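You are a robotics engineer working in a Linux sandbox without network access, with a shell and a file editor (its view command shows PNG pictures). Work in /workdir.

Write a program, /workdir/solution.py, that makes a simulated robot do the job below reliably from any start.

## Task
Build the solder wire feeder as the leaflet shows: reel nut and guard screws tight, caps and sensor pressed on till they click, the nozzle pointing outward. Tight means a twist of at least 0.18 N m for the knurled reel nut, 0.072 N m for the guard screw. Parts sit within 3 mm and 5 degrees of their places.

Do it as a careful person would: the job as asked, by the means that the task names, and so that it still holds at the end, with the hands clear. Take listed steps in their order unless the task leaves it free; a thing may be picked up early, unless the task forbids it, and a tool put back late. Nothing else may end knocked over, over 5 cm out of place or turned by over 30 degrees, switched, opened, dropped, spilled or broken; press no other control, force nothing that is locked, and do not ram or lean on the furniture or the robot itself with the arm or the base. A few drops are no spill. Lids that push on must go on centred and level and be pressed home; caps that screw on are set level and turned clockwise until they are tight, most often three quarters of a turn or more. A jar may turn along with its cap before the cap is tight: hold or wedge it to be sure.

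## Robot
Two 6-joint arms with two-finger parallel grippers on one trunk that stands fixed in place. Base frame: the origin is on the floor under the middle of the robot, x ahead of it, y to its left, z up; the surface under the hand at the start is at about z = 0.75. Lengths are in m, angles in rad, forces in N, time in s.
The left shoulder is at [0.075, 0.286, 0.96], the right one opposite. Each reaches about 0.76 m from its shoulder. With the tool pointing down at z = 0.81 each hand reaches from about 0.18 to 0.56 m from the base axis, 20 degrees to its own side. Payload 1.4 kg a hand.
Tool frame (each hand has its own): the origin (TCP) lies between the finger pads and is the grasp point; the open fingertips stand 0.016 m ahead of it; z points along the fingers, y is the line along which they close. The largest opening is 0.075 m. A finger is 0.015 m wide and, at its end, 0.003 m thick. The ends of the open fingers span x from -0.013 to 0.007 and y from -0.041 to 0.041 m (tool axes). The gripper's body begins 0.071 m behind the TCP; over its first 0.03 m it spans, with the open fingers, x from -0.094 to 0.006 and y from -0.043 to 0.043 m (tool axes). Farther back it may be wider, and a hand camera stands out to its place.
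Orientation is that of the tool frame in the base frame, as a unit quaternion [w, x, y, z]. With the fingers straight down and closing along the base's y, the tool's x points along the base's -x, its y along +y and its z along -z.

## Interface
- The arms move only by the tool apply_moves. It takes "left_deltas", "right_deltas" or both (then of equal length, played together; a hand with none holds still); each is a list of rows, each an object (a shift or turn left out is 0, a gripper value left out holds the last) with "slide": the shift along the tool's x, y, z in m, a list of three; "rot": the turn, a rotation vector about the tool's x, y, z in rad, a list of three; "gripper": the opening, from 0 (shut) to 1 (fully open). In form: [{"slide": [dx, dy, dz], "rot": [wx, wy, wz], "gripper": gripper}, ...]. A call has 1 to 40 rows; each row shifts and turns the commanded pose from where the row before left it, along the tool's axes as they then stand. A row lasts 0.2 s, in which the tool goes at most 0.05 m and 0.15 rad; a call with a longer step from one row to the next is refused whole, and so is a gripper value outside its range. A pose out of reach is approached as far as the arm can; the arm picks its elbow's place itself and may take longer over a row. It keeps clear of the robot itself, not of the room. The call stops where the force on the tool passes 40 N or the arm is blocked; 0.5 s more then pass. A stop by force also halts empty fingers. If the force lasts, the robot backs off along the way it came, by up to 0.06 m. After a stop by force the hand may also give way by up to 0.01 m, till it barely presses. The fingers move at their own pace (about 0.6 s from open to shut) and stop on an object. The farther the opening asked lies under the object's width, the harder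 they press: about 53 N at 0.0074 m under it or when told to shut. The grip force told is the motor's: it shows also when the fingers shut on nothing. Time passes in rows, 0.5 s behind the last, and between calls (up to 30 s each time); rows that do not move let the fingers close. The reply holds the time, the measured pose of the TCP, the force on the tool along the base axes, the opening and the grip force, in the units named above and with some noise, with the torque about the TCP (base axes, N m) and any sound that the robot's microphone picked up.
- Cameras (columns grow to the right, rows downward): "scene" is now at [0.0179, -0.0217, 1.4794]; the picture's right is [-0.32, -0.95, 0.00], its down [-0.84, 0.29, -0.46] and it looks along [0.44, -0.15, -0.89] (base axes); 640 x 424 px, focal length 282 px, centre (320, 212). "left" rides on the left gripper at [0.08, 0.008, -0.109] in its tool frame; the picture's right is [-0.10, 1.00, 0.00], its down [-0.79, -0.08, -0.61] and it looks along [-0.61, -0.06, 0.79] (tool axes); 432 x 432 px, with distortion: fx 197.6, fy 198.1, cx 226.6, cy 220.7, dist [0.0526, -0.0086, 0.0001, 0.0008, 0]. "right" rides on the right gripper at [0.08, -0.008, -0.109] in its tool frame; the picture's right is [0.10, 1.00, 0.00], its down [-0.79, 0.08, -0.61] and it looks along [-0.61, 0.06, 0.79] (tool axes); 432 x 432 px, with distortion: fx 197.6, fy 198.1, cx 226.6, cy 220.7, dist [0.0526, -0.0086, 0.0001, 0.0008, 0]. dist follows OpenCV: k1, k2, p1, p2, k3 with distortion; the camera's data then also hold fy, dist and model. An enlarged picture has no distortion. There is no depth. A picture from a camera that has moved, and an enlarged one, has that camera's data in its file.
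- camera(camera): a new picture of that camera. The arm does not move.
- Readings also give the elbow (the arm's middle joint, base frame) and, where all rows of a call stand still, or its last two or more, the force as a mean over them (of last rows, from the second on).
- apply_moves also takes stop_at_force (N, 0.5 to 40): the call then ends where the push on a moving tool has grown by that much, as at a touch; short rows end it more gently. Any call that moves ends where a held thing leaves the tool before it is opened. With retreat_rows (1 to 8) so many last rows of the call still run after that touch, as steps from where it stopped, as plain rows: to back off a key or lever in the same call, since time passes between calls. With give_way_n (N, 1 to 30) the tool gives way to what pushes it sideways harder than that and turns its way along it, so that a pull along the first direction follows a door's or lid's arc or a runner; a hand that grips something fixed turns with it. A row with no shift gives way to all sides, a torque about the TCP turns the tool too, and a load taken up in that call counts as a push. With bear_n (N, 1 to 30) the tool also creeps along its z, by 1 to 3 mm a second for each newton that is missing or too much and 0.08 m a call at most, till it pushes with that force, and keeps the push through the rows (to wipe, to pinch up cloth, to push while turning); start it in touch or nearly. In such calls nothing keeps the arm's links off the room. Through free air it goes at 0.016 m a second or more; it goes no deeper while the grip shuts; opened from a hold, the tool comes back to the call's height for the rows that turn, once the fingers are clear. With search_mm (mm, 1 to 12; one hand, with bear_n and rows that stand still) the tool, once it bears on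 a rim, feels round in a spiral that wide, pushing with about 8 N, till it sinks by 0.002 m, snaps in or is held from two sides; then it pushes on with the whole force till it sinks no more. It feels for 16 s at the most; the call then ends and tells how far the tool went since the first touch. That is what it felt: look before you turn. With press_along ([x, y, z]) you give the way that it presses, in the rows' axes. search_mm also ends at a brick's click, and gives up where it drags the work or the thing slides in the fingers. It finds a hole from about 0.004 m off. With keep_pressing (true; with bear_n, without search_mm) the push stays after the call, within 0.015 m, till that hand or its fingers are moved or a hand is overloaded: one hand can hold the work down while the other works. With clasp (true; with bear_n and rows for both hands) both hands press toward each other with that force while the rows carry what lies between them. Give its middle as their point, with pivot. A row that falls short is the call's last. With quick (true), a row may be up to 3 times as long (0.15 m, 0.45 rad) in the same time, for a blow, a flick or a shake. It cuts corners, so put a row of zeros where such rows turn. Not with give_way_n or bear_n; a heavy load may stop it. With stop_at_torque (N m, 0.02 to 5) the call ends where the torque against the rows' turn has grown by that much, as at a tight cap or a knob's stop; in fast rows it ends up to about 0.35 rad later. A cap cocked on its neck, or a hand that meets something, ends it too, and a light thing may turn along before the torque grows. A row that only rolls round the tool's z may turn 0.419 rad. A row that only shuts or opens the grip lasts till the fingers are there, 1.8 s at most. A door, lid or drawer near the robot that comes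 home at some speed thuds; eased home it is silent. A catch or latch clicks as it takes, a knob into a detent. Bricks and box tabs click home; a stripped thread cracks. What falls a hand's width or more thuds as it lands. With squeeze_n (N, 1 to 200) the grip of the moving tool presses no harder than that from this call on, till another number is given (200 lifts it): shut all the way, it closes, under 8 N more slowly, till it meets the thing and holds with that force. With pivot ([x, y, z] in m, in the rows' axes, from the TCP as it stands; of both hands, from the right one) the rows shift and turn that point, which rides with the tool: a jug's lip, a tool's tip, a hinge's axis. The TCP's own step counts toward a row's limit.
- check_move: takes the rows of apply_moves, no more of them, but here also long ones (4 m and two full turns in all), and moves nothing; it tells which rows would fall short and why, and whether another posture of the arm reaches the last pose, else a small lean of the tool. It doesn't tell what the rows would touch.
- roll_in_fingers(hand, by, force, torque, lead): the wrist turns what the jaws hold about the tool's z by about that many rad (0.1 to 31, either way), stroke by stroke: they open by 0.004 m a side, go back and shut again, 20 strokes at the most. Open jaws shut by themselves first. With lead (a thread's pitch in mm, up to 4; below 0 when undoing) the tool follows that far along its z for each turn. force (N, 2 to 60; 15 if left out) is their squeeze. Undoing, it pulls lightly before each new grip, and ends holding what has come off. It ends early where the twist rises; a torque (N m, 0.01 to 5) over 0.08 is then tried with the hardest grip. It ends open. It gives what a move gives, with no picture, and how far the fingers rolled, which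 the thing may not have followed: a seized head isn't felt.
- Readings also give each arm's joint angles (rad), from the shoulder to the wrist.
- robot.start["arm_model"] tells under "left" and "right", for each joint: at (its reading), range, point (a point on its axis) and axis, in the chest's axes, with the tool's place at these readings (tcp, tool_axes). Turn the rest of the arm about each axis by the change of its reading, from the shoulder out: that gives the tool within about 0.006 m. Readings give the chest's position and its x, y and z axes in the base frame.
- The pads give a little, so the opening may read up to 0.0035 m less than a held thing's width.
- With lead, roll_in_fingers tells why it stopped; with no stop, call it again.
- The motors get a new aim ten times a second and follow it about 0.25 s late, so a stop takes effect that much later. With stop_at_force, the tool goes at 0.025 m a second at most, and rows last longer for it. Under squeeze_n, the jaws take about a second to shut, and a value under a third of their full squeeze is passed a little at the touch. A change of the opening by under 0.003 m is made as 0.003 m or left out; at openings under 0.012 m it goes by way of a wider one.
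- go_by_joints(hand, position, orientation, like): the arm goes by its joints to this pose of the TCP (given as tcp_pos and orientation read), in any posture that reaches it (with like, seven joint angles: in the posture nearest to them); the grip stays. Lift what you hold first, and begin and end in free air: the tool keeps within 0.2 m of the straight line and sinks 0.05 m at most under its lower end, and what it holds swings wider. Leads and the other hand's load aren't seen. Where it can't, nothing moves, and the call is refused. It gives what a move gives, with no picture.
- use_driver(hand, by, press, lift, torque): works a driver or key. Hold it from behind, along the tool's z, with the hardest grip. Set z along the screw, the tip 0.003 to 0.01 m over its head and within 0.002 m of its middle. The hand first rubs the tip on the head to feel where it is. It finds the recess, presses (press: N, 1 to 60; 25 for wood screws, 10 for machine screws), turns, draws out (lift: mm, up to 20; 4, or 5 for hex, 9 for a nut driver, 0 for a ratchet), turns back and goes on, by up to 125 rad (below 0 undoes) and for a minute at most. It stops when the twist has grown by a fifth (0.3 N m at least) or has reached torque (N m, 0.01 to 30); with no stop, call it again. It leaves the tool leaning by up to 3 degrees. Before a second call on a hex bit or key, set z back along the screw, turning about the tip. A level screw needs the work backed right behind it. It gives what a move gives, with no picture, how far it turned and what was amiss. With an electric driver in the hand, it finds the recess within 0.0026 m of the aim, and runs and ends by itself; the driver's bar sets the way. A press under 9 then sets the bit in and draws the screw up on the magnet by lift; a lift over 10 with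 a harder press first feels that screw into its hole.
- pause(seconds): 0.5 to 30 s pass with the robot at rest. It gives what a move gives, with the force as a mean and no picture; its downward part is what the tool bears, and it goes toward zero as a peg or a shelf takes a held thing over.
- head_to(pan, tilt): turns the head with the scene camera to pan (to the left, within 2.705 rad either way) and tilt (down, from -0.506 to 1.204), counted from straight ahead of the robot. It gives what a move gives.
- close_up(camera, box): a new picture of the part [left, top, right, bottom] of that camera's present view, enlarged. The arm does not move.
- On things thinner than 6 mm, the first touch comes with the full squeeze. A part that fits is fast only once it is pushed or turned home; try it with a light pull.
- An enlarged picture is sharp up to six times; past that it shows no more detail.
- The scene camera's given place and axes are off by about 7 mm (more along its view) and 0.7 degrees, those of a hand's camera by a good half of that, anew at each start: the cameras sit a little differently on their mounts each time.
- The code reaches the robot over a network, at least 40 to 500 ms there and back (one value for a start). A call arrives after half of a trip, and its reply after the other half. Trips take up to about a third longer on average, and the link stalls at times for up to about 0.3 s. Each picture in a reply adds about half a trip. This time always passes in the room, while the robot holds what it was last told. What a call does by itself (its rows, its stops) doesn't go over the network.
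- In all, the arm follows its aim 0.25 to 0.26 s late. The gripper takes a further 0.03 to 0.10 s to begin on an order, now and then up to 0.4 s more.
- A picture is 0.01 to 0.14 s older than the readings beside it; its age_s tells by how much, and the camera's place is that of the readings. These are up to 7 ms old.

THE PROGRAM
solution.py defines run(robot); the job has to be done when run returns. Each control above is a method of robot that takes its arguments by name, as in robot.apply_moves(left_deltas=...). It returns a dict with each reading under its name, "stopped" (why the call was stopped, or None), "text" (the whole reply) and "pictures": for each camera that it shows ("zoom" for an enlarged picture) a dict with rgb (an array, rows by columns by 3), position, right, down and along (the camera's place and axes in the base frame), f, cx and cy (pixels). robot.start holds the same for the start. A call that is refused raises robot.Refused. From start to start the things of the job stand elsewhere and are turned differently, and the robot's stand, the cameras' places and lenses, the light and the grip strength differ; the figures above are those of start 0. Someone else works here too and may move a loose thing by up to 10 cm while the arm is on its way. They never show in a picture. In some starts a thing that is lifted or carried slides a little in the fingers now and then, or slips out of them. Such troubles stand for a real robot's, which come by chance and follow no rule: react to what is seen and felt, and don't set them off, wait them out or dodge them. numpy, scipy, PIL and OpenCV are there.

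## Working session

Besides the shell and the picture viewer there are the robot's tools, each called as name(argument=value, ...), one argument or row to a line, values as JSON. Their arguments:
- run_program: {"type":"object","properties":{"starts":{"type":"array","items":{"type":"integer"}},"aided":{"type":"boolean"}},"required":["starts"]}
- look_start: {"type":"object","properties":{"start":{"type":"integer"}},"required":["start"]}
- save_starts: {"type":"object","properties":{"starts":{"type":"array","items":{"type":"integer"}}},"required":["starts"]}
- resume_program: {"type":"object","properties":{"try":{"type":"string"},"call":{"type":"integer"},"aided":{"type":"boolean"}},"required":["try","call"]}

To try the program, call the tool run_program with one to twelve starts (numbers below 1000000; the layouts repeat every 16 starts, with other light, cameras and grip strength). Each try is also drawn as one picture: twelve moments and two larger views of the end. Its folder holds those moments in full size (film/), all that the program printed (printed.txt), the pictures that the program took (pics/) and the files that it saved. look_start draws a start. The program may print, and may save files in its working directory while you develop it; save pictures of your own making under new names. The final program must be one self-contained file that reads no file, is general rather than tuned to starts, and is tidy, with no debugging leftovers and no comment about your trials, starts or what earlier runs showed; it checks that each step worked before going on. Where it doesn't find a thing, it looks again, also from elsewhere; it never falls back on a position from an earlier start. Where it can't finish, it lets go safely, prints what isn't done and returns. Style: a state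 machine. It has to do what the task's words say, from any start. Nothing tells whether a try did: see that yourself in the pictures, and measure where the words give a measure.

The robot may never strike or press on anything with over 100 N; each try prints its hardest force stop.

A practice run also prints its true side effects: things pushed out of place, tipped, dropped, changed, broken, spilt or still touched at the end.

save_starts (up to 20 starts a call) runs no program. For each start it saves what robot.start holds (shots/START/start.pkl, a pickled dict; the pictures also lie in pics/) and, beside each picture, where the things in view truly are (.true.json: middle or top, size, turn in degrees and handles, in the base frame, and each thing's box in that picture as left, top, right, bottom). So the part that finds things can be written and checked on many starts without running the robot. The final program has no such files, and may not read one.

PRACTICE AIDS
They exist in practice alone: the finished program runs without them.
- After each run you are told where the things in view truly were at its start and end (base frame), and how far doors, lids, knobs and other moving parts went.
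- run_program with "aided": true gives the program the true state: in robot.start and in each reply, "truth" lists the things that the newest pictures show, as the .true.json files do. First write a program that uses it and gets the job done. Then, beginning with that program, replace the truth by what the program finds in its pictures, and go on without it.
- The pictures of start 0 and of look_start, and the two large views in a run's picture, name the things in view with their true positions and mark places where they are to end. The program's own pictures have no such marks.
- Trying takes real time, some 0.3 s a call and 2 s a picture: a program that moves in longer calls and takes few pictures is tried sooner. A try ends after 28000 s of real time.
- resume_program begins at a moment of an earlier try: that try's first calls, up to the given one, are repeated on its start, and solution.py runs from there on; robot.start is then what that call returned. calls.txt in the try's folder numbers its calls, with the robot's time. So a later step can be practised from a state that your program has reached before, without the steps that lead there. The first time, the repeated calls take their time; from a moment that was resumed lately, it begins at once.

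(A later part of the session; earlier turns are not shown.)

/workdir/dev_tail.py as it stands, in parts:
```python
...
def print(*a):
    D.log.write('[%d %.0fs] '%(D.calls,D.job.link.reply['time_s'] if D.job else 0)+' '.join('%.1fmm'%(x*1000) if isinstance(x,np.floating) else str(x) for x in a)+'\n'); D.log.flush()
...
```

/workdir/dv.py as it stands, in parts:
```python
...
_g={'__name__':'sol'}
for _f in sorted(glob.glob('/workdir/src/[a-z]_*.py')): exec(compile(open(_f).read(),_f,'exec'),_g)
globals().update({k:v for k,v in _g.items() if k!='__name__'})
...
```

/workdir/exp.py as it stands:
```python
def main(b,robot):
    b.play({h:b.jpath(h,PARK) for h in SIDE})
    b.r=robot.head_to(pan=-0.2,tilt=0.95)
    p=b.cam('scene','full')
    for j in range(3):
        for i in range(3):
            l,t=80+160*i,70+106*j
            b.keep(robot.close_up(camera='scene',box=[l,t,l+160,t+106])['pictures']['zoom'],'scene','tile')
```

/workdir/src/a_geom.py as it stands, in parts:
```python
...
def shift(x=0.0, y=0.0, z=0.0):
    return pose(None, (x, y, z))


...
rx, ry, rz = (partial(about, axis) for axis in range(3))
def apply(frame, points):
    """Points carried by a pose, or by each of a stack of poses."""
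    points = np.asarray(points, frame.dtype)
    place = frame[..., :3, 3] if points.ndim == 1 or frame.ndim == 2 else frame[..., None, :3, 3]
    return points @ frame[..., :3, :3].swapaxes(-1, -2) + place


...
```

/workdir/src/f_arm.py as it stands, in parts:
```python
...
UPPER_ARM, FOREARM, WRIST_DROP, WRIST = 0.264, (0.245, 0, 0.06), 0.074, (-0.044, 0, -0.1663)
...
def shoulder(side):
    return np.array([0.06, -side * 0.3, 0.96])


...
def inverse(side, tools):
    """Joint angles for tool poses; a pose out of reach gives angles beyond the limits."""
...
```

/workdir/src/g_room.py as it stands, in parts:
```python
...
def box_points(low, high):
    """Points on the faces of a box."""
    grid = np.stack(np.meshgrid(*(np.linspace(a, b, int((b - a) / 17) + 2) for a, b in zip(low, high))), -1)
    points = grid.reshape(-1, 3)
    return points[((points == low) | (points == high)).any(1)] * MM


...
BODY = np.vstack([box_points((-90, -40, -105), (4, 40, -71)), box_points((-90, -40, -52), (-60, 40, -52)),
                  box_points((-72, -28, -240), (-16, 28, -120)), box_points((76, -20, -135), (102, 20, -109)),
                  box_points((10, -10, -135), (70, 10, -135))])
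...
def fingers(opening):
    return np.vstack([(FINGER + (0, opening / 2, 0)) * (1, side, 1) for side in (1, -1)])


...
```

```bash
cd /workdir && export OMP_NUM_THREADS=1 OPENBLAS_NUM_THREADS=1; cat > /tmp/q.py <<'E'
import sys; sys.path.insert(0,'/workdir')
from dv import *
np.set_printoptions(precision=1)
rec=pickle.load(open('runs/014_start13/rec.pkl','rb'))
line=''
for tag,t,cmd,read,f in rec:
    if tag!='pause': print(line); line='%-12s'%tag
    line+=' '+str((read[:3,3]-cmd[:3,3])*1000)
print(line)
S=pickle.load(open('runs/014_start13/self.pkl','rb'))
print(len(S)); print(S[0][1][:400])
import re
bad=[('body' in t) for R,t in S]; print(sum(bad), Counter(re.sub(r'[-\d.]+','#',t)[:110] for R,t in S).most_common(6))
for top in (.88,.9,.92,.95):
    d=[]
    for R,t in S:
        P=apply(R,np.vstack([BODY,fingers(.075)])); k=(P[:,2]<top)&(abs(P[:,1])<.36); d.append(P[k,0].min() if k.any() else 1)
    d=np.array(d); b=np.array(bad); print(top,'bad max',np.sort(d[b])[-8:]*1000,'ok min',np.sort(d[~b])[:8]*1000)
for (R,t),b in zip(S,bad):
    P=apply(R,BODY); i=P[:,0].argmin()
    if b and P[i,0]>.14: print(P[i]*1000,BODY[i]*1000,R[:3,3]*1000,inverse(1,R),re.findall(r'short by (\S+)',t)[:1])
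E
python /tmp/q.py
```

```text
go           [ 0.8  0.8 -0.3] [ 0.7  0.8 -0.4] [ 0.7  0.8 -0.4] [ 0.7  0.8 -0.4]
(1, 0, 0)    [1.3 1.1 0. ] [1.4 1.1 0. ]
(1, 0, 0)    [ 0.3  0.6 -1. ] [ 0.4  0.7 -1. ]
(-1, 0, 0)   [ 1.1  0.6 -0.9] [ 1.1  0.6 -1. ]
(-1, 0, 0)   [ 1.2  0.4 -1.2] [ 0.8  0.4 -1.4]
(0, 1, 0)    [-0.  -0.  -2.1] [-0.1 -0.  -2.2]
(0, -1, 0)   [-0.1  0.4 -2.1] [-0.   0.5 -2.1]
(0, 0, 0.5)  [ 1.1  0.7 -1.1] [ 1.2  0.8 -1. ]
(0, 0, 0.5)  [ 1.2  0.8 -1.5] [ 1.3  0.8 -1.4]
(0, 0, -1)   [ 0.3  0.8 -1.4] [ 0.2  0.8 -1.4]
(3, 3, 0)    [0.1 1.4 0.1] [0.3 1.5 0.1]
(0, 0, -8)   [-0.8  0.7  1. ] [-0.9  0.7  1. ]
(0, 0, 8)    [ 0.7  0.5 -0.7] [ 0.8  0.5 -0.6]
go           [1.  0.4 2.7] [1.  0.3 2.6] [0.9 0.3 2.6] [0.9 0.3 2.5]
(1, 0, 0)    [-0.5  0.5  1.5] [-0.5  0.6  1.6]
(1, 0, 0)    [-0.1  0.4  1.7] [0.  0.5 1.7]
(-1, 0, 0)   [0.4 0.5 1.3] [0.3 0.4 1.2]
(-1, 0, 0)   [ 0.  -0.5  0.2] [ 0.  -0.5  0.2]
(0, 1, 0)    [ 0.  -0.3  0.6] [ 0.  -0.2  0.5]
(0, -1, 0)   [0.1 0.6 0.6] [0.  0.6 0.5]
(0, 0, 0.5)  [ 0.1  0.5 -0. ] [ 0.1  0.4 -0. ]
(0, 0, 0.5)  [ 0.2  0.4 -0.3] [ 0.2  0.4 -0.3]
(0, 0, -1)   [0.2 0.4 0.7] [0.2 0.4 0.7]
(3, 3, 0)    [0.7 0.9 0.8] [0.8 1.  0.9]
(0, 0, -8)   [0.  0.5 1.5] [-0.2  0.3  0.9]
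(0, 0, 8)    [ 0.6  0.5 -0.9] [ 0.7  0.6 -0.8]
go           [ 0.7 -0.3  2.4] [ 0.5 -0.3  2.4] [ 0.5 -0.3  2.3] [ 0.4 -0.3  2.3]
(1, 0, 0)    [0.2 0.  0.7] [0.3 0.  0.7]
(1, 0, 0)    [ 0.5 -0.1  1.2] [ 0.8 -0.3  1.4]
(-1, 0, 0)   [ 1.8 -0.5  1.5] [ 1.8 -0.5  1.5]
(-1, 0, 0)   [ 1.6 -0.5  1. ] [ 1.5 -0.5  1. ]
(0, 1, 0)    [ 1.2 -0.4  0.3] [ 1.1 -0.3  0.3]
(0, -1, 0)   [1.1 0.7 0.3] [1.1 0.7 0.3]
(0, 0, 0.5)  [ 1.1  0.7 -0.1] [ 1.2  0.7 -0. ]
(0, 0, 0.5)  [ 1.2  0.6 -0.5] [ 1.2  0.6 -0.4]
(0, 0, -1)   [1.4 0.6 0.4] [1.3 0.6 0.4]
(3, 3, 0)    [1.6 0.6 0.9] [1.7 0.6 0.9]
(0, 0, -8)   [1.2 0.  2.1] [1.1 0.  2. ]
(0, 0, 8)    [ 1.9  0.  -1.6] [ 2.1 -0.1 -1.5]
160
right hand would fall short: row 1 (row 1: the arm would meet the robot's body; short by 0.016 m and 0.105 rad; no clear posture reaches the last pose from here; it does with the tool turned by [-0.017, 0.262, -0.017] rad about the base axes)
46 [('every row is in reach', 114), ("right hand would fall short: row # (row #: the arm would meet the robot's body; short by # m and # rad; no cle", 45), ("right hand would fall short: row # (row #: the arm would meet the robot's body; short by # m and # rad; anothe", 1)]
0.88 bad max [ 155.2  169.3  197.8  221.8 1000.  1000.  1000.  1000. ] ok min [122.5 125.1 137.5 140.2 144.7 146.  150.9 152.2]
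0.9 bad max [ 147.   147.5  169.3  182.9  207.9 1000.  1000.  1000. ] ok min [114.4 116.1 119.5 123.  129.5 129.9 131.2 133.4]
0.92 bad max [ 145.1  147.   147.5  169.3  182.9 1000.  1000.  1000. ] ok min [110.8 112.4 112.8 114.4 119.5 120.3 123.  123. ]
0.95 bad max [ 142.6  145.1  147.   147.5  169.3  182.8 1000.  1000. ] ok min [104.8 107.1 108.3 110.8 111.8 114.4 117.1 117.7]
[169.3 154.4 876.7] [ -90.   40. -105.] [272.6 117.2 783.5] [ 1.2  1.   1.1  1.1  1.7 -1.2] ['0.016']
[146.5 -92.2 903. ] [ 102.  -20. -135.] [ 195.7 -209.4  789.6] [ 0.5 -0.1  2.8  0.5  1.8  1.9] ['0.036']
[168.4 202.2 868.1] [-90.  40. -52.] [234.6 150.2 795.2] [ 1.2  0.9  1.3  0.7  1.4 -0.7] ['0.009']
[147.2 192.3 945.4] [ -90.   40. -105.] [193.5 124.6 827.1] [ 1.3  0.8  1.4  0.8  1.5 -0.3] ['0.044']
[167.9  99.1 887.5] [   4.   40. -105.] [210.3  91.4 783.7] [ 1.3  1.   1.1  1.1  1.6 -0.3] ['0.038']
[172.1  47.6 921.4] [ -90.   40. -105.] [224.  -42.1 821.5] [ 1.1  0.5  1.9  0.8  1.6 -0.6] ['0.004']
[ 142.3 -383.2  888.7] [ 102.   20. -109.] [ 211.3 -310.4  776.3] [ 0.2  0.1  2.7  0.4  1.6 -0.8] ['0.014']
[ 182.3 -388.7  907. ] [   4.  -40. -105.] [ 222.9 -399.6  802.8] [-0.6  0.   2.6  0.5  1.7  0.8] ['0.008']
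[151.  156.3 954. ] [-90.  40. -52.] [202.8 133.9 858. ] [ 1.2  0.4  1.9  0.2  1.2 -0.6] ['0.005']
[172.7  -1.5 876. ] [ -90.   40. -105.] [ 237.9 -109.7  807. ] [ 1.1  0.5  2.   0.9  1.8 -0.7] ['0.007']
[ 156.4 -150.6  907.2] [ 102.  -20. -109.] [ 191.8 -188.6  765.9] [0.  0.3 2.8 0.2 1.2 1.3] ['0.029']
[ 153.8 -350.4  898.9] [   4.   40. -105.] [ 198.5 -307.3  805.1] [-0.3 -0.3  2.8  0.7  1.2 -1.8] ['0.04']
[ 141.5 -366.7  816.8] [ 102.   20. -135.] [ 221.7 -225.7  764.5] [ 0.2 -0.1  3.  -0.2  1.1 -0.9] ['0.026']
[173.6 -58.1 877.6] [ -90.   40. -105.] [ 237.4 -172.1  817. ] [ 1.   0.4  2.2  0.8  1.9 -0.7] ['0.006']
[158.   14.3 884.2] [   4.   40. -105.] [208.1  71.3 801.3] [ 1.2  0.4  2.2 -0.   1.4 -0.3] ['0.043']
[ 141.  -293.2  939.1] [ 102.  -20. -109.] [ 182.6 -395.8  836.9] [-0.8 -0.2  2.6  0.7  1.6  0.6] ['0.047']
[152.2  57.3 878.8] [   4.   40. -105.] [201.4  91.  783.5] [ 1.2  0.6  1.9  0.3  1.5 -0.2] ['0.06']
```

```bash
cd /workdir && export OMP_NUM_THREADS=1 OPENBLAS_NUM_THREADS=1; cat > /tmp/q.py <<'E'
import sys; sys.path.insert(0,'/workdir')
from dv import *
import re
np.set_printoptions(precision=0)
S=pickle.load(open('runs/014_start13/self.pkl','rb'))
b=np.array([('body' in t) for R,t in S]); R=np.array([r for r,t in S]); sh=np.array([float((re.findall(r'short by (\S+)',t) or [0])[0]) for r,t in S])
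q=inverse(1,R); 
J4=(shift(*shoulder(1)) @ rz(q[:,0]) @ shift(0.02) @ ry(q[:,1]) @ shift(z=UPPER_ARM) @ ry(q[:,2] - pi / 2)@ shift(*FOREARM))[:,:3,3]
J5=apply(R,np.array(WRIST))
def dist(P,xp,zlo,zp,yp):
    d=np.stack([P[...,0]-xp,np.maximum(P[...,2]-zp,zlo-P[...,2]),abs(P[...,1])-yp],-1); return norm(d.clip(0),axis=-1)+d.max(-1).clip(None,0)
parts={'box':box_points((-90, -40, -105), (4, 40, -71)),'motor':box_points((-72, -28, -166), (-16, 28, -120)),'cam':box_points((76, -20, -135), (102, 20, -109)),'fing':fingers(.075)}
res=[]
for zlo in (0,.86):
 for zp in (.87,.893,.92):
  for yp in (.36,.4):
   for xp in(.13,.15):
    F=np.c_[np.array([dist(apply(R,p),xp,zlo,zp,yp).min(1) for p in parts.values()]).T,dist(J4,xp,zlo,zp,yp),dist(J5,xp,zlo,zp,yp)]
    thr=F[~b].min(0); res.append(((b&~(F<thr).any(1)).sum(),zlo,zp,yp,xp,thr*1000,F))
res.sort(key=lambda r:r[0])
for r in res[:5]: print(r[:6])
F=res[0][6]; thr=res[0][5]/1000
for i in np.flatnonzero(b&~(F<thr).any(1)): print(F[i]*1000,R[i,:3,3]*1000,degrees(q[i]),sh[i])
E
python /tmp/q.py
```

```text
(np.int64(6), 0, 0.87, 0.4, 0.13, array([ 35.,  71.,   0.,  20., 161., 119.]))
(np.int64(6), 0, 0.87, 0.4, 0.15, array([ 24.,  53., -10.,  -0., 151., 105.]))
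(np.int64(7), 0, 0.87, 0.36, 0.15, array([ 24.,  54., -10.,   1., 151., 105.]))
(np.int64(7), 0.86, 0.87, 0.4, 0.13, array([ 35.,  71.,   0.,  21., 161., 119.]))
(np.int64(7), 0.86, 0.87, 0.4, 0.15, array([ 24.,  53.,  -5.,   7., 151., 105.]))
[ 58. 106.  88.  24. 215. 167.] [203. 134. 858.] [ 67.  25. 109.  12.  68. -32.] 0.005
[ 78.  96. 164.  42. 197. 143.] [ 212. -489.  773.] [ -52.   16.  139.   31.   74. -109.] 0.046
[ 79. 100.   3.  73. 189. 144.] [266. 123. 782.] [ 66.  47.  84.  32. 103.  31.] 0.013
[ 98. 116.   9. 105. 212. 152.] [303. -84. 845.] [ 57.  14. 127.  28. 135.  73.] 0.004
[ 93. 134.  44.  76. 239. 187.] [ 250. -322.  874.] [  2. -33. 154.  32. 105.  23.] 0.017
[130. 142.  28. 148. 194. 172.] [ 273. -505.  785.] [-44.  13. 142.   2.  87. -14.] 0.027
```

```bash
cd /workdir; ls; wc -l src/*.py; cat build.py
```

```text
build.py
dev_tail.py
dimfit.py
dv.py
e1.py
exp.py
kin0.py
mont.py
ortho.py
pics
runs
shots
show.py
solution.py
src
start0
t1.py
t10.py
t11.py
t12.py
t13.py
t14.py
t15.py
t16.py
t17.py
t18.py
t2.py
t3.py
t4.py
t5.py
t6.py
t7.py
t8.py
t9.py
tmp
truth.py
   94 src/a_geom.py
   94 src/b_shape.py
   99 src/base0.py
  207 src/c_view.py
  176 src/d_models.py
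  134 src/e_find.py
  243 src/f_arm.py
  116 src/g_room.py
  143 src/h_plan.py
  319 src/i_job.py
 1625 total
import sys,glob,pickle,base64
# build.py            final program
# build.py dev [exp.py] [RUNDIR CALL STATE]
src=''.join(open(f).read().rstrip('\n')+'\n\n\n' for f in sorted(glob.glob('/workdir/src/[a-z]_*.py'))).rstrip('\n')+'\n'
a=sys.argv[1:]
if a:
    src+=open('/workdir/dev_tail.py').read(); a=a[1:]
    if a and a[0].endswith('.py'): src+=open(a[0]).read(); a=a[1:]
    if a:
        S=pickle.load(open(glob.glob(f'/workdir/runs/{a[0]}*/states.pkl')[0],'rb')); k=[k for k in S if k[0]==int(a[1]) and (len(a)<3 or k[1]==a[2])][0]
        src+='RESUME=%r\n'%base64.b64encode(S[k]).decode(); print('resume',k)
open('/workdir/solution.py','w').write(src); compile(src,'s','exec'); print(len(src.split('\n')),'lines')
```

```bash
cd /workdir; cat src/a_geom.py src/b_shape.py src/c_view.py
```

```text
from collections import Counter
from copy import copy
from functools import cached_property, lru_cache, partial
from itertools import product

import cv2
import numpy as np
from numpy import cos, degrees, pi, radians, sin
from numpy.linalg import inv, norm
from scipy.spatial import ConvexHull
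from scipy.spatial.transform import Rotation

MM = 0.001
UP = np.array([0.0, 0.0, 1.0])


# ---------------------------------------------------------------- poses

def rot(vector):
    return cv2.Rodrigues(np.asarray(vector, float))[0]


def rotvec(matrix):
    return Rotation.from_matrix(matrix[:3, :3]).as_rotvec()


def pose(turn=None, place=(0, 0, 0)):
    out = np.eye(4)
    out[:3, 3] = place
    if turn is not None:
        out[:3, :3] = turn
    return out


def shift(x=0.0, y=0.0, z=0.0):
    return pose(None, (x, y, z))


def about(axis, angle):
    """A turn about axis 0, 1 or 2; an array of angles gives a stack of poses."""
    out = np.zeros(np.shape(angle) + (4, 4)) + np.eye(4)
    i, j = (axis + 1) % 3, (axis + 2) % 3
    out[..., i, i] = out[..., j, j] = cos(angle)
    out[..., j, i], out[..., i, j] = sin(angle), -sin(angle)
    return out


rx, ry, rz = (partial(about, axis) for axis in range(3))


def apply(frame, points):
    """Points carried by a pose, or by each of a stack of poses."""
    points = np.asarray(points, frame.dtype)
    place = frame[..., :3, 3] if points.ndim == 1 or frame.ndim == 2 else frame[..., None, :3, 3]
    return points @ frame[..., :3, :3].swapaxes(-1, -2) + place


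def turned(frame, turn, point):
    """A pose turned about a point."""
    return shift(*point) @ turn @ shift(*-np.asarray(point)) @ frame


def unit(vector):
    return vector / (norm(vector, axis=-1, keepdims=True) + 1e-12)


def wrap(angle, period=2 * pi):
    return (angle + period / 2) % period - period / 2


def heading(vector):
    return np.arctan2(vector[..., 1], vector[..., 0])


def angle_between(a, b):
    return np.arccos(np.clip(unit(a) @ unit(b), -1, 1))


def turn_onto(a, b):
    """The least rotation that takes direction a to direction b."""
    axis = np.cross(a, b)
    return rot((unit(axis) if axis.any() else unit(np.cross(a, (1, 0, 0)))) * angle_between(a, b))


def blend(a, b, share):
    turn = a[:3, :3] @ rot(share * rotvec(a[:3, :3].T @ b[:3, :3]))
    return pose(turn, a[:3, 3] + share * (b[:3, 3] - a[:3, 3]))


def gap(a, b):
    """Distance and angle between two poses."""
    return norm(a[:3, 3] - b[:3, 3]), norm(rotvec(a[:3, :3].T @ b[:3, :3]))


# ---------------------------------------------------------------- shapes

def circle(diameter, z, at=(0, 0), sides=36):
    a = np.arange(sides) * 2 * pi / sides
    return np.c_[at[0] + diameter / 2 * cos(a), at[1] + diameter / 2 * sin(a), z + 0 * a]


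def rectangle(length, width, z, at=(0, 0), corner=0.0):
    points = []
    for k, (sx, sy) in enumerate(((1, 1), (-1, 1), (-1, -1), (1, -1))):
        for a in (k + np.linspace(0, 1, 4 if corner else 1)) * pi / 2:
            points.append((at[0] + sx * (length / 2 - corner) + corner * cos(a),
                           at[1] + sy * (width / 2 - corner) + corner * sin(a), z))
    return np.array(points)


def cylinder(diameter, low, high, at=(0, 0), bevel=0.0, sides=36):
    rings = [(diameter - 2 * bevel, low), (diameter, low + bevel),
             (diameter, high - bevel), (diameter - 2 * bevel, high)]
    return np.vstack([circle(d, z, at, sides) for d, z in rings])


def block(length, width, low, high, at=(0, 0), bevel=0.0, corner=0.0):
    rings = [(bevel, low), (0, low + bevel), (0, high - bevel), (bevel, high)]
    return np.vstack([rectangle(length - 2 * b, width - 2 * b, z, at, max(corner - b, 0))
                      for b, z in rings])


class Shape:
    """Convex solids and anticlockwise lines on their faces, given in mm, kept as points along edges."""

    def __init__(self, solids, marks=(), hidden=(), spacing=1.0):
        self.planes, self.corners, samples = [], [], []
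        for owner, points in enumerate(list(solids) + list(hidden)):
            hull = ConvexHull(np.unique(np.round(points, 4), axis=0) * MM)
            self.planes.append(np.unique(np.round(hull.equations, 6), axis=0))
            self.corners.append(hull.points[hull.vertices])
            if owner >= len(solids):
                continue
            for face, others in enumerate(hull.neighbors):
                for k, other in enumerate(others):
                    one, two = hull.equations[[face, other], :3]
                    if other > face and one @ two < 0.9999:
                        ends = hull.points[np.delete(hull.simplices[face], k)]
                        samples += self.along(*ends, one, two, owner, spacing)
        for line in marks:
            following = np.roll(line, -1, axis=0)
            face = unit(np.cross(line, following).sum(0))
            for a, b in zip(line * MM, following * MM):
                samples += self.along(a, b, face, 0 * face, -1, spacing)
        (self.point, self.tangent, self.face, self.other_face,
         self.owner, self.length) = map(np.array, zip(*samples))
        self.cloud = np.vstack(self.corners)
        self.low, self.high = self.cloud.min(0), self.cloud.max(0)
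        self.radius = norm(self.high - self.low) / 2
        self.middle = (self.low + self.high) / 2

    @staticmethod
    def along(a, b, face, other_face, owner, spacing):
        count = max(1, round(norm(b - a) / (spacing * MM)))
        return [(a + (b - a) * (k + 0.5) / count, unit(b - a), face, other_face, owner, norm(b - a) / count)
                for k in range(count)]

    def keep(self, chosen):
        for name in ("point", "tangent", "face", "other_face", "owner", "length"):
            setattr(self, name, getattr(self, name)[chosen])

    def hides(self, eye, points, margin=0.0, owner=None):
        """Which points lie behind this shape as seen from the eye, all in the shape's frame."""
        hidden = np.zeros(len(points), bool)
        ray = eye - points
        if not (norm(np.cross(unit(ray), self.middle - points), axis=1) < self.radius + 2 * margin).any():
            return hidden
        for k, planes in enumerate(self.planes):
            start = points @ planes[:, :3].T + planes[:, 3] - margin
            rate = ray @ planes[:, :3].T
            cross = -start / np.where(abs(rate) < 1e-12, 1e-12, rate)
            enter = np.where(rate < 0, cross, 0).max(1).clip(0.004)
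            leave = np.where(rate >= 0, cross, 1).min(1)
            hidden |= (enter < leave) & (True if owner is None else owner != k)
        return hidden

    def edges(self, eye):
        """Indices of the points on outlines and marks that the eye sees."""
        ray = unit(eye - self.point)
        one, two = (ray * self.face).sum(1), (ray * self.other_face).sum(1)
        index = np.flatnonzero(np.where(self.owner < 0, one > 0.15, one * two < 0))
        return index[~self.hides(eye, self.point[index], owner=self.owner[index])]

    def distance(self, points):
        """A lower bound of each point's distance from the shape; negative inside."""
        return np.min([(points @ p[:, :3].T + p[:, 3]).max(1) for p in self.planes], axis=0)


# ---------------------------------------------------------------- pictures

def disc(radius):
    return cv2.getStructuringElement(cv2.MORPH_ELLIPSE, (2 * radius + 1,) * 2)


def grown(mask, pixels):
    change = cv2.dilate if pixels > 0 else cv2.erode
    return change(np.uint8(mask), disc(abs(round(pixels)))) > 0


def blobs(mask, least):
    """The outlines of the patches of at least that many pixels, largest first."""
    outlines = cv2.findContours(np.uint8(mask), cv2.RETR_LIST, cv2.CHAIN_APPROX_NONE)[0]
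    outer = [line[:, 0] for line in outlines if -cv2.contourArea(line, True) >= least]
    return sorted(outer, key=cv2.contourArea, reverse=True)


class View:
    """An undistorted picture and the pose of its camera."""

    def __init__(self, picture, camera):
        self.rgb, self.camera = np.float32(picture["rgb"]), camera
        self.f, self.centre = picture["f"], np.array([picture["cx"], picture["cy"]]) - 0.5
        self.size = np.array(self.rgb.shape[1::-1])

    @property
    def eye(self):
        return self.camera[:3, 3]

    def pixel(self, points):
        seen = apply(inv(self.camera), points)
        return seen[..., :2] / seen[..., 2:].clip(1e-3) * self.f + self.centre

    def ray(self, pixels):
        flat = (np.asarray(pixels, float) - self.centre) / self.f
        return np.concatenate([flat, np.ones_like(flat[..., :1])], -1) @ self.camera[:3, :3].T

    def on_level(self, pixels, z):
        ray = self.ray(pixels)
        return self.eye + ray * (z - self.eye[2]) / ray[..., 2:].clip(None, -1e-3)

    def holds(self, pixels, border=0):
        return ((pixels > border) & (pixels < self.size - 1 - border)).all(-1)

    def scale(self, point):
        """Pixels to the metre at that point."""
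        return self.f / max(apply(inv(self.camera), point)[2], 0.02)

    def cover(self, clouds, grow=0):
        """The pixels covered by the convex hull of each cloud of points."""
        out = np.zeros(self.rgb.shape[:2], np.uint8)
        for cloud in clouds:
            cloud = cloud[apply(inv(self.camera), cloud)[:, 2] > 0.01]
            if len(cloud) > 2:
                cv2.fillConvexPoly(out, cv2.convexHull(np.int32(self.pixel(cloud).clip(-2e4, 2e4) * 8)), 1, shift=3)
        return grown(out, grow)

    def mask(self, things, grow=0):
        return self.cover([apply(frame, solid) for shape, frame, *_ in things for solid in shape.corners], grow)

    @cached_property
    def tone(self):
        return cv2.GaussianBlur(np.sqrt(self.rgb + 6) * 16, (0, 0), 0.9)

    @cached_property
    def directions(self):
        """Per pixel, the doubled angle of the edge there, as a vector no longer than 1."""
        gx, gy = (cv2.Sobel(self.tone, cv2.CV_32F, *d) / 8 for d in ((1, 0), (0, 1)))
        xx, yy, xy = (gx * gx).sum(2), (gy * gy).sum(2), (gx * gy).sum(2)
        return np.dstack([xx - yy, 2 * xy]) / (xx + yy + 25)[..., None]

    @cached_property
    def tints(self):
        """Per pixel, the logs of green over red, of green over blue and of the brightness."""
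        red, green, blue = cv2.split(np.log(cv2.GaussianBlur(self.rgb, (0, 0), 1.0) + 8))
        return np.dstack([green - red, green - blue, (red + green + blue) / 3])

    @cached_property
    def green(self):
        """Which pixels show the bare green bench top."""
        over_red, over_blue = self.tints[..., 0], self.tints[..., 1]
        likely = (over_blue > -0.08) & (over_blue < 0.5)
        sample = over_red[likely & (over_red > 0.25)]
        return likely & (over_red > 0.6 * (np.median(sample) if sample.size else 0.45))

    def from_above(self, low, high, level, step):
        """This picture as a camera at the same place would take it looking straight down on a patch of a level."""
        x, y = np.meshgrid(np.arange(low[0], high[0], step), np.arange(high[1], low[1], -step))
        source = self.rgb if step * self.scale((x.mean(), y.mean(), level)) < 2 else cv2.blur(self.rgb, (3, 3))
        rgb = cv2.remap(source, np.float32(self.pixel(np.dstack([x, y, 0 * x + level]))), None, cv2.INTER_LINEAR)
        lens = dict(f=(self.eye[2] - level) / step, cx=(self.eye[0] - low[0]) / step + 0.5,
                    cy=(high[1] - self.eye[1]) / step + 0.5)
        return View(dict(lens, rgb=rgb), shift(*self.eye) @ rx(pi))

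    def cut(self, low, high):
        """The part of this view between two corners, in pixels."""
        low, high = np.int32(low).clip(0, self.size - 2), np.int32(high).clip(2, self.size)
        part = copy(self)
        for name in ("rgb", "tone", "directions", "tints", "green"):
            setattr(part, name, getattr(self, name)[low[1]:high[1], low[0]:high[0]])
        part.centre, part.size = self.centre - low, high - low
        return part

    def outline(self, shape, frame, others=(), most=500):
        """Visible edge points of a shape: in its own frame, in pixels, with their normals and lengths."""
        index = shape.edges(apply(inv(frame), self.eye))
        points = apply(frame, shape.point[index])
        keep = self.holds(self.pixel(points), 3)
        for other, where, margin in others:
            back = inv(where)
            keep[keep] = ~other.hides(apply(back, self.eye), apply(back, points[keep]), margin)
        index, points = index[keep], points[keep]
        step = len(index) // most + 1
        index, points = index[::step], points[::step]
        pixels = self.pixel(points)
        way = self.pixel(points + shape.tangent[index] @ frame[:3, :3].T * 1e-4) - pixels
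        length = norm(way, axis=1) * 1e4 * shape.length[index] * step
        return shape.point[index], pixels, unit(way)[:, ::-1] * (1, -1), length

    def nearest_edges(self, pixels, normals, reach):
        """Offset along each normal to the likeliest edge, and that edge's strength from 0 to 1."""
        half = int(2.5 * reach) + 3
        steps = np.arange(-half, half + 1)
        line = pixels[:, None] + steps[:, None] * normals[:, None]
        profile = 0
        for aside in (-1.2, 0, 1.2):
            at = np.float32(line + aside * (normals[:, None, ::-1] * (1, -1)))
            profile += cv2.remap(self.tone, at, None, cv2.INTER_LINEAR, borderMode=cv2.BORDER_REPLICATE) / 3
        slope = norm(profile[:, 2:] - profile[:, :-2], axis=2) / 2
        before, middle, after = slope[:, :-2], slope[:, 1:-1], slope[:, 2:]
        strength = middle ** 2 / (middle ** 2 + 25) * (middle >= before) * (middle > after)
        offset = steps[2:-2] + (before - after) / (2 * (before - 2 * middle + after)).clip(None, -1e-6)
        offset = np.where(strength > 0, offset, steps[2:-2])
        best = (strength * middle ** 0.5 * np.exp(-0.5 * (offset / reach) ** 2)).argmax(1)
        rows = np.arange(len(pixels))
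        return offset[rows, best], strength[rows, best]


def slide_match(view, shape, frame, others, span):
    """Shift a shape across the line of sight, by up to span, to where its edges fit best."""
    _, pixels, normals, length = view.outline(shape, frame, others)
    if len(pixels) < 8:
        return frame, 0.0
    middle = apply(frame, shape.middle)
    scale = view.scale(middle)
    radius = int(min(span * scale, 260)) + 2
    low = pixels.min(0).astype(int) - 1
    high = np.minimum(pixels.max(0).astype(int) + 3, view.size)
    stencil = np.zeros((high[1] - low[1], high[0] - low[0], 2), np.float32)
    doubled = np.c_[normals[:, 0] ** 2 - normals[:, 1] ** 2, 2 * normals[:, 0] * normals[:, 1]]
    column, row = np.int32(pixels - low + 0.5).T
    np.add.at(stencil, (row, column), doubled * length[:, None] / length.sum())
    flow = cv2.warpAffine(view.directions, np.c_[np.eye(2), radius - low], (high - low + 2 * radius).tolist(),
                          flags=cv2.INTER_NEAREST)
    score = cv2.matchTemplate(flow, stencil, cv2.TM_CCORR)
    steps = np.arange(-radius, radius + 1)
    score = cv2.GaussianBlur(score, (0, 0), 1.2) * (1 - 0.25 * (steps ** 2 + steps[:, None] ** 2) / radius ** 2)
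    _, best, _, place = cv2.minMaxLoc(score)
    move = view.camera[:3, :2] @ (np.array(place) - radius) / scale
    return shift(*move) @ frame, best


class Fit:
    """A shape's pose, fitted to the edges in one or more views.

    leeway is the doubt about the expected pose: along and about the given axes."""

    def __init__(self, views, shape, start, leeway, others=(), expected=None, axes=np.eye(3), reach=7.0):
        expected = start if expected is None else expected
        prior = np.diag(1 / np.square(leeway))
        self.pose, self.quality, self.length = start, 0.0, 0.0
        self.doubt = inv(prior)
        for width in np.r_[np.geomspace(reach, 1.6, 6), 1.4, 1.2, 1.2]:
            middle = apply(self.pose, shape.middle)
            slopes, offsets, strengths, lengths = [], [], [], []
            for view in views:
                points, pixels, normals, length = view.outline(shape, self.pose, others)
                if len(points) < 4:
                    continue
                offset, strength = view.nearest_edges(pixels, normals, width)
                points = apply(self.pose, points)
                depth = apply(inv(view.camera), points)[:, 2:]
                pull = np.c_[normals * view.f, -((pixels - view.centre) * normals).sum(1)] / depth
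                pull = pull @ view.camera[:3, :3].T
                slopes.append(np.c_[pull @ axes, np.cross(points - middle, pull) @ axes])
                offsets.append(offset)
                strengths.append(strength)
                lengths.append(length)
            if not slopes:
                return
            slope, offset, strength, length = map(np.concatenate, (slopes, offsets, strengths, lengths))
            drift = np.r_[(middle - apply(expected, shape.middle)) @ axes,
                          rotvec(self.pose[:3, :3] @ expected[:3, :3].T) @ axes]
            step = np.zeros(6)
            for _ in range(4):
                miss = (offset - slope @ step) / (0.6 * width)
                weight = strength * length / 12 / (1 + miss ** 2) ** 2 / (0.5 * width) ** 2
                normal = slope.T @ (slope * weight[:, None]) + prior
                step = np.linalg.solve(normal, slope.T @ (weight * offset) - prior @ drift)
            self.pose = pose(rot(axes @ step[3:]), middle + axes @ step[:3]) @ shift(*-middle) @ self.pose
        self.doubt = inv(normal)
        self.length = length.sum()
        self.quality = (length * np.minimum(2 * strength, 1) * (abs(offset - slope @ step) < 1.5)).sum() / self.length
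```

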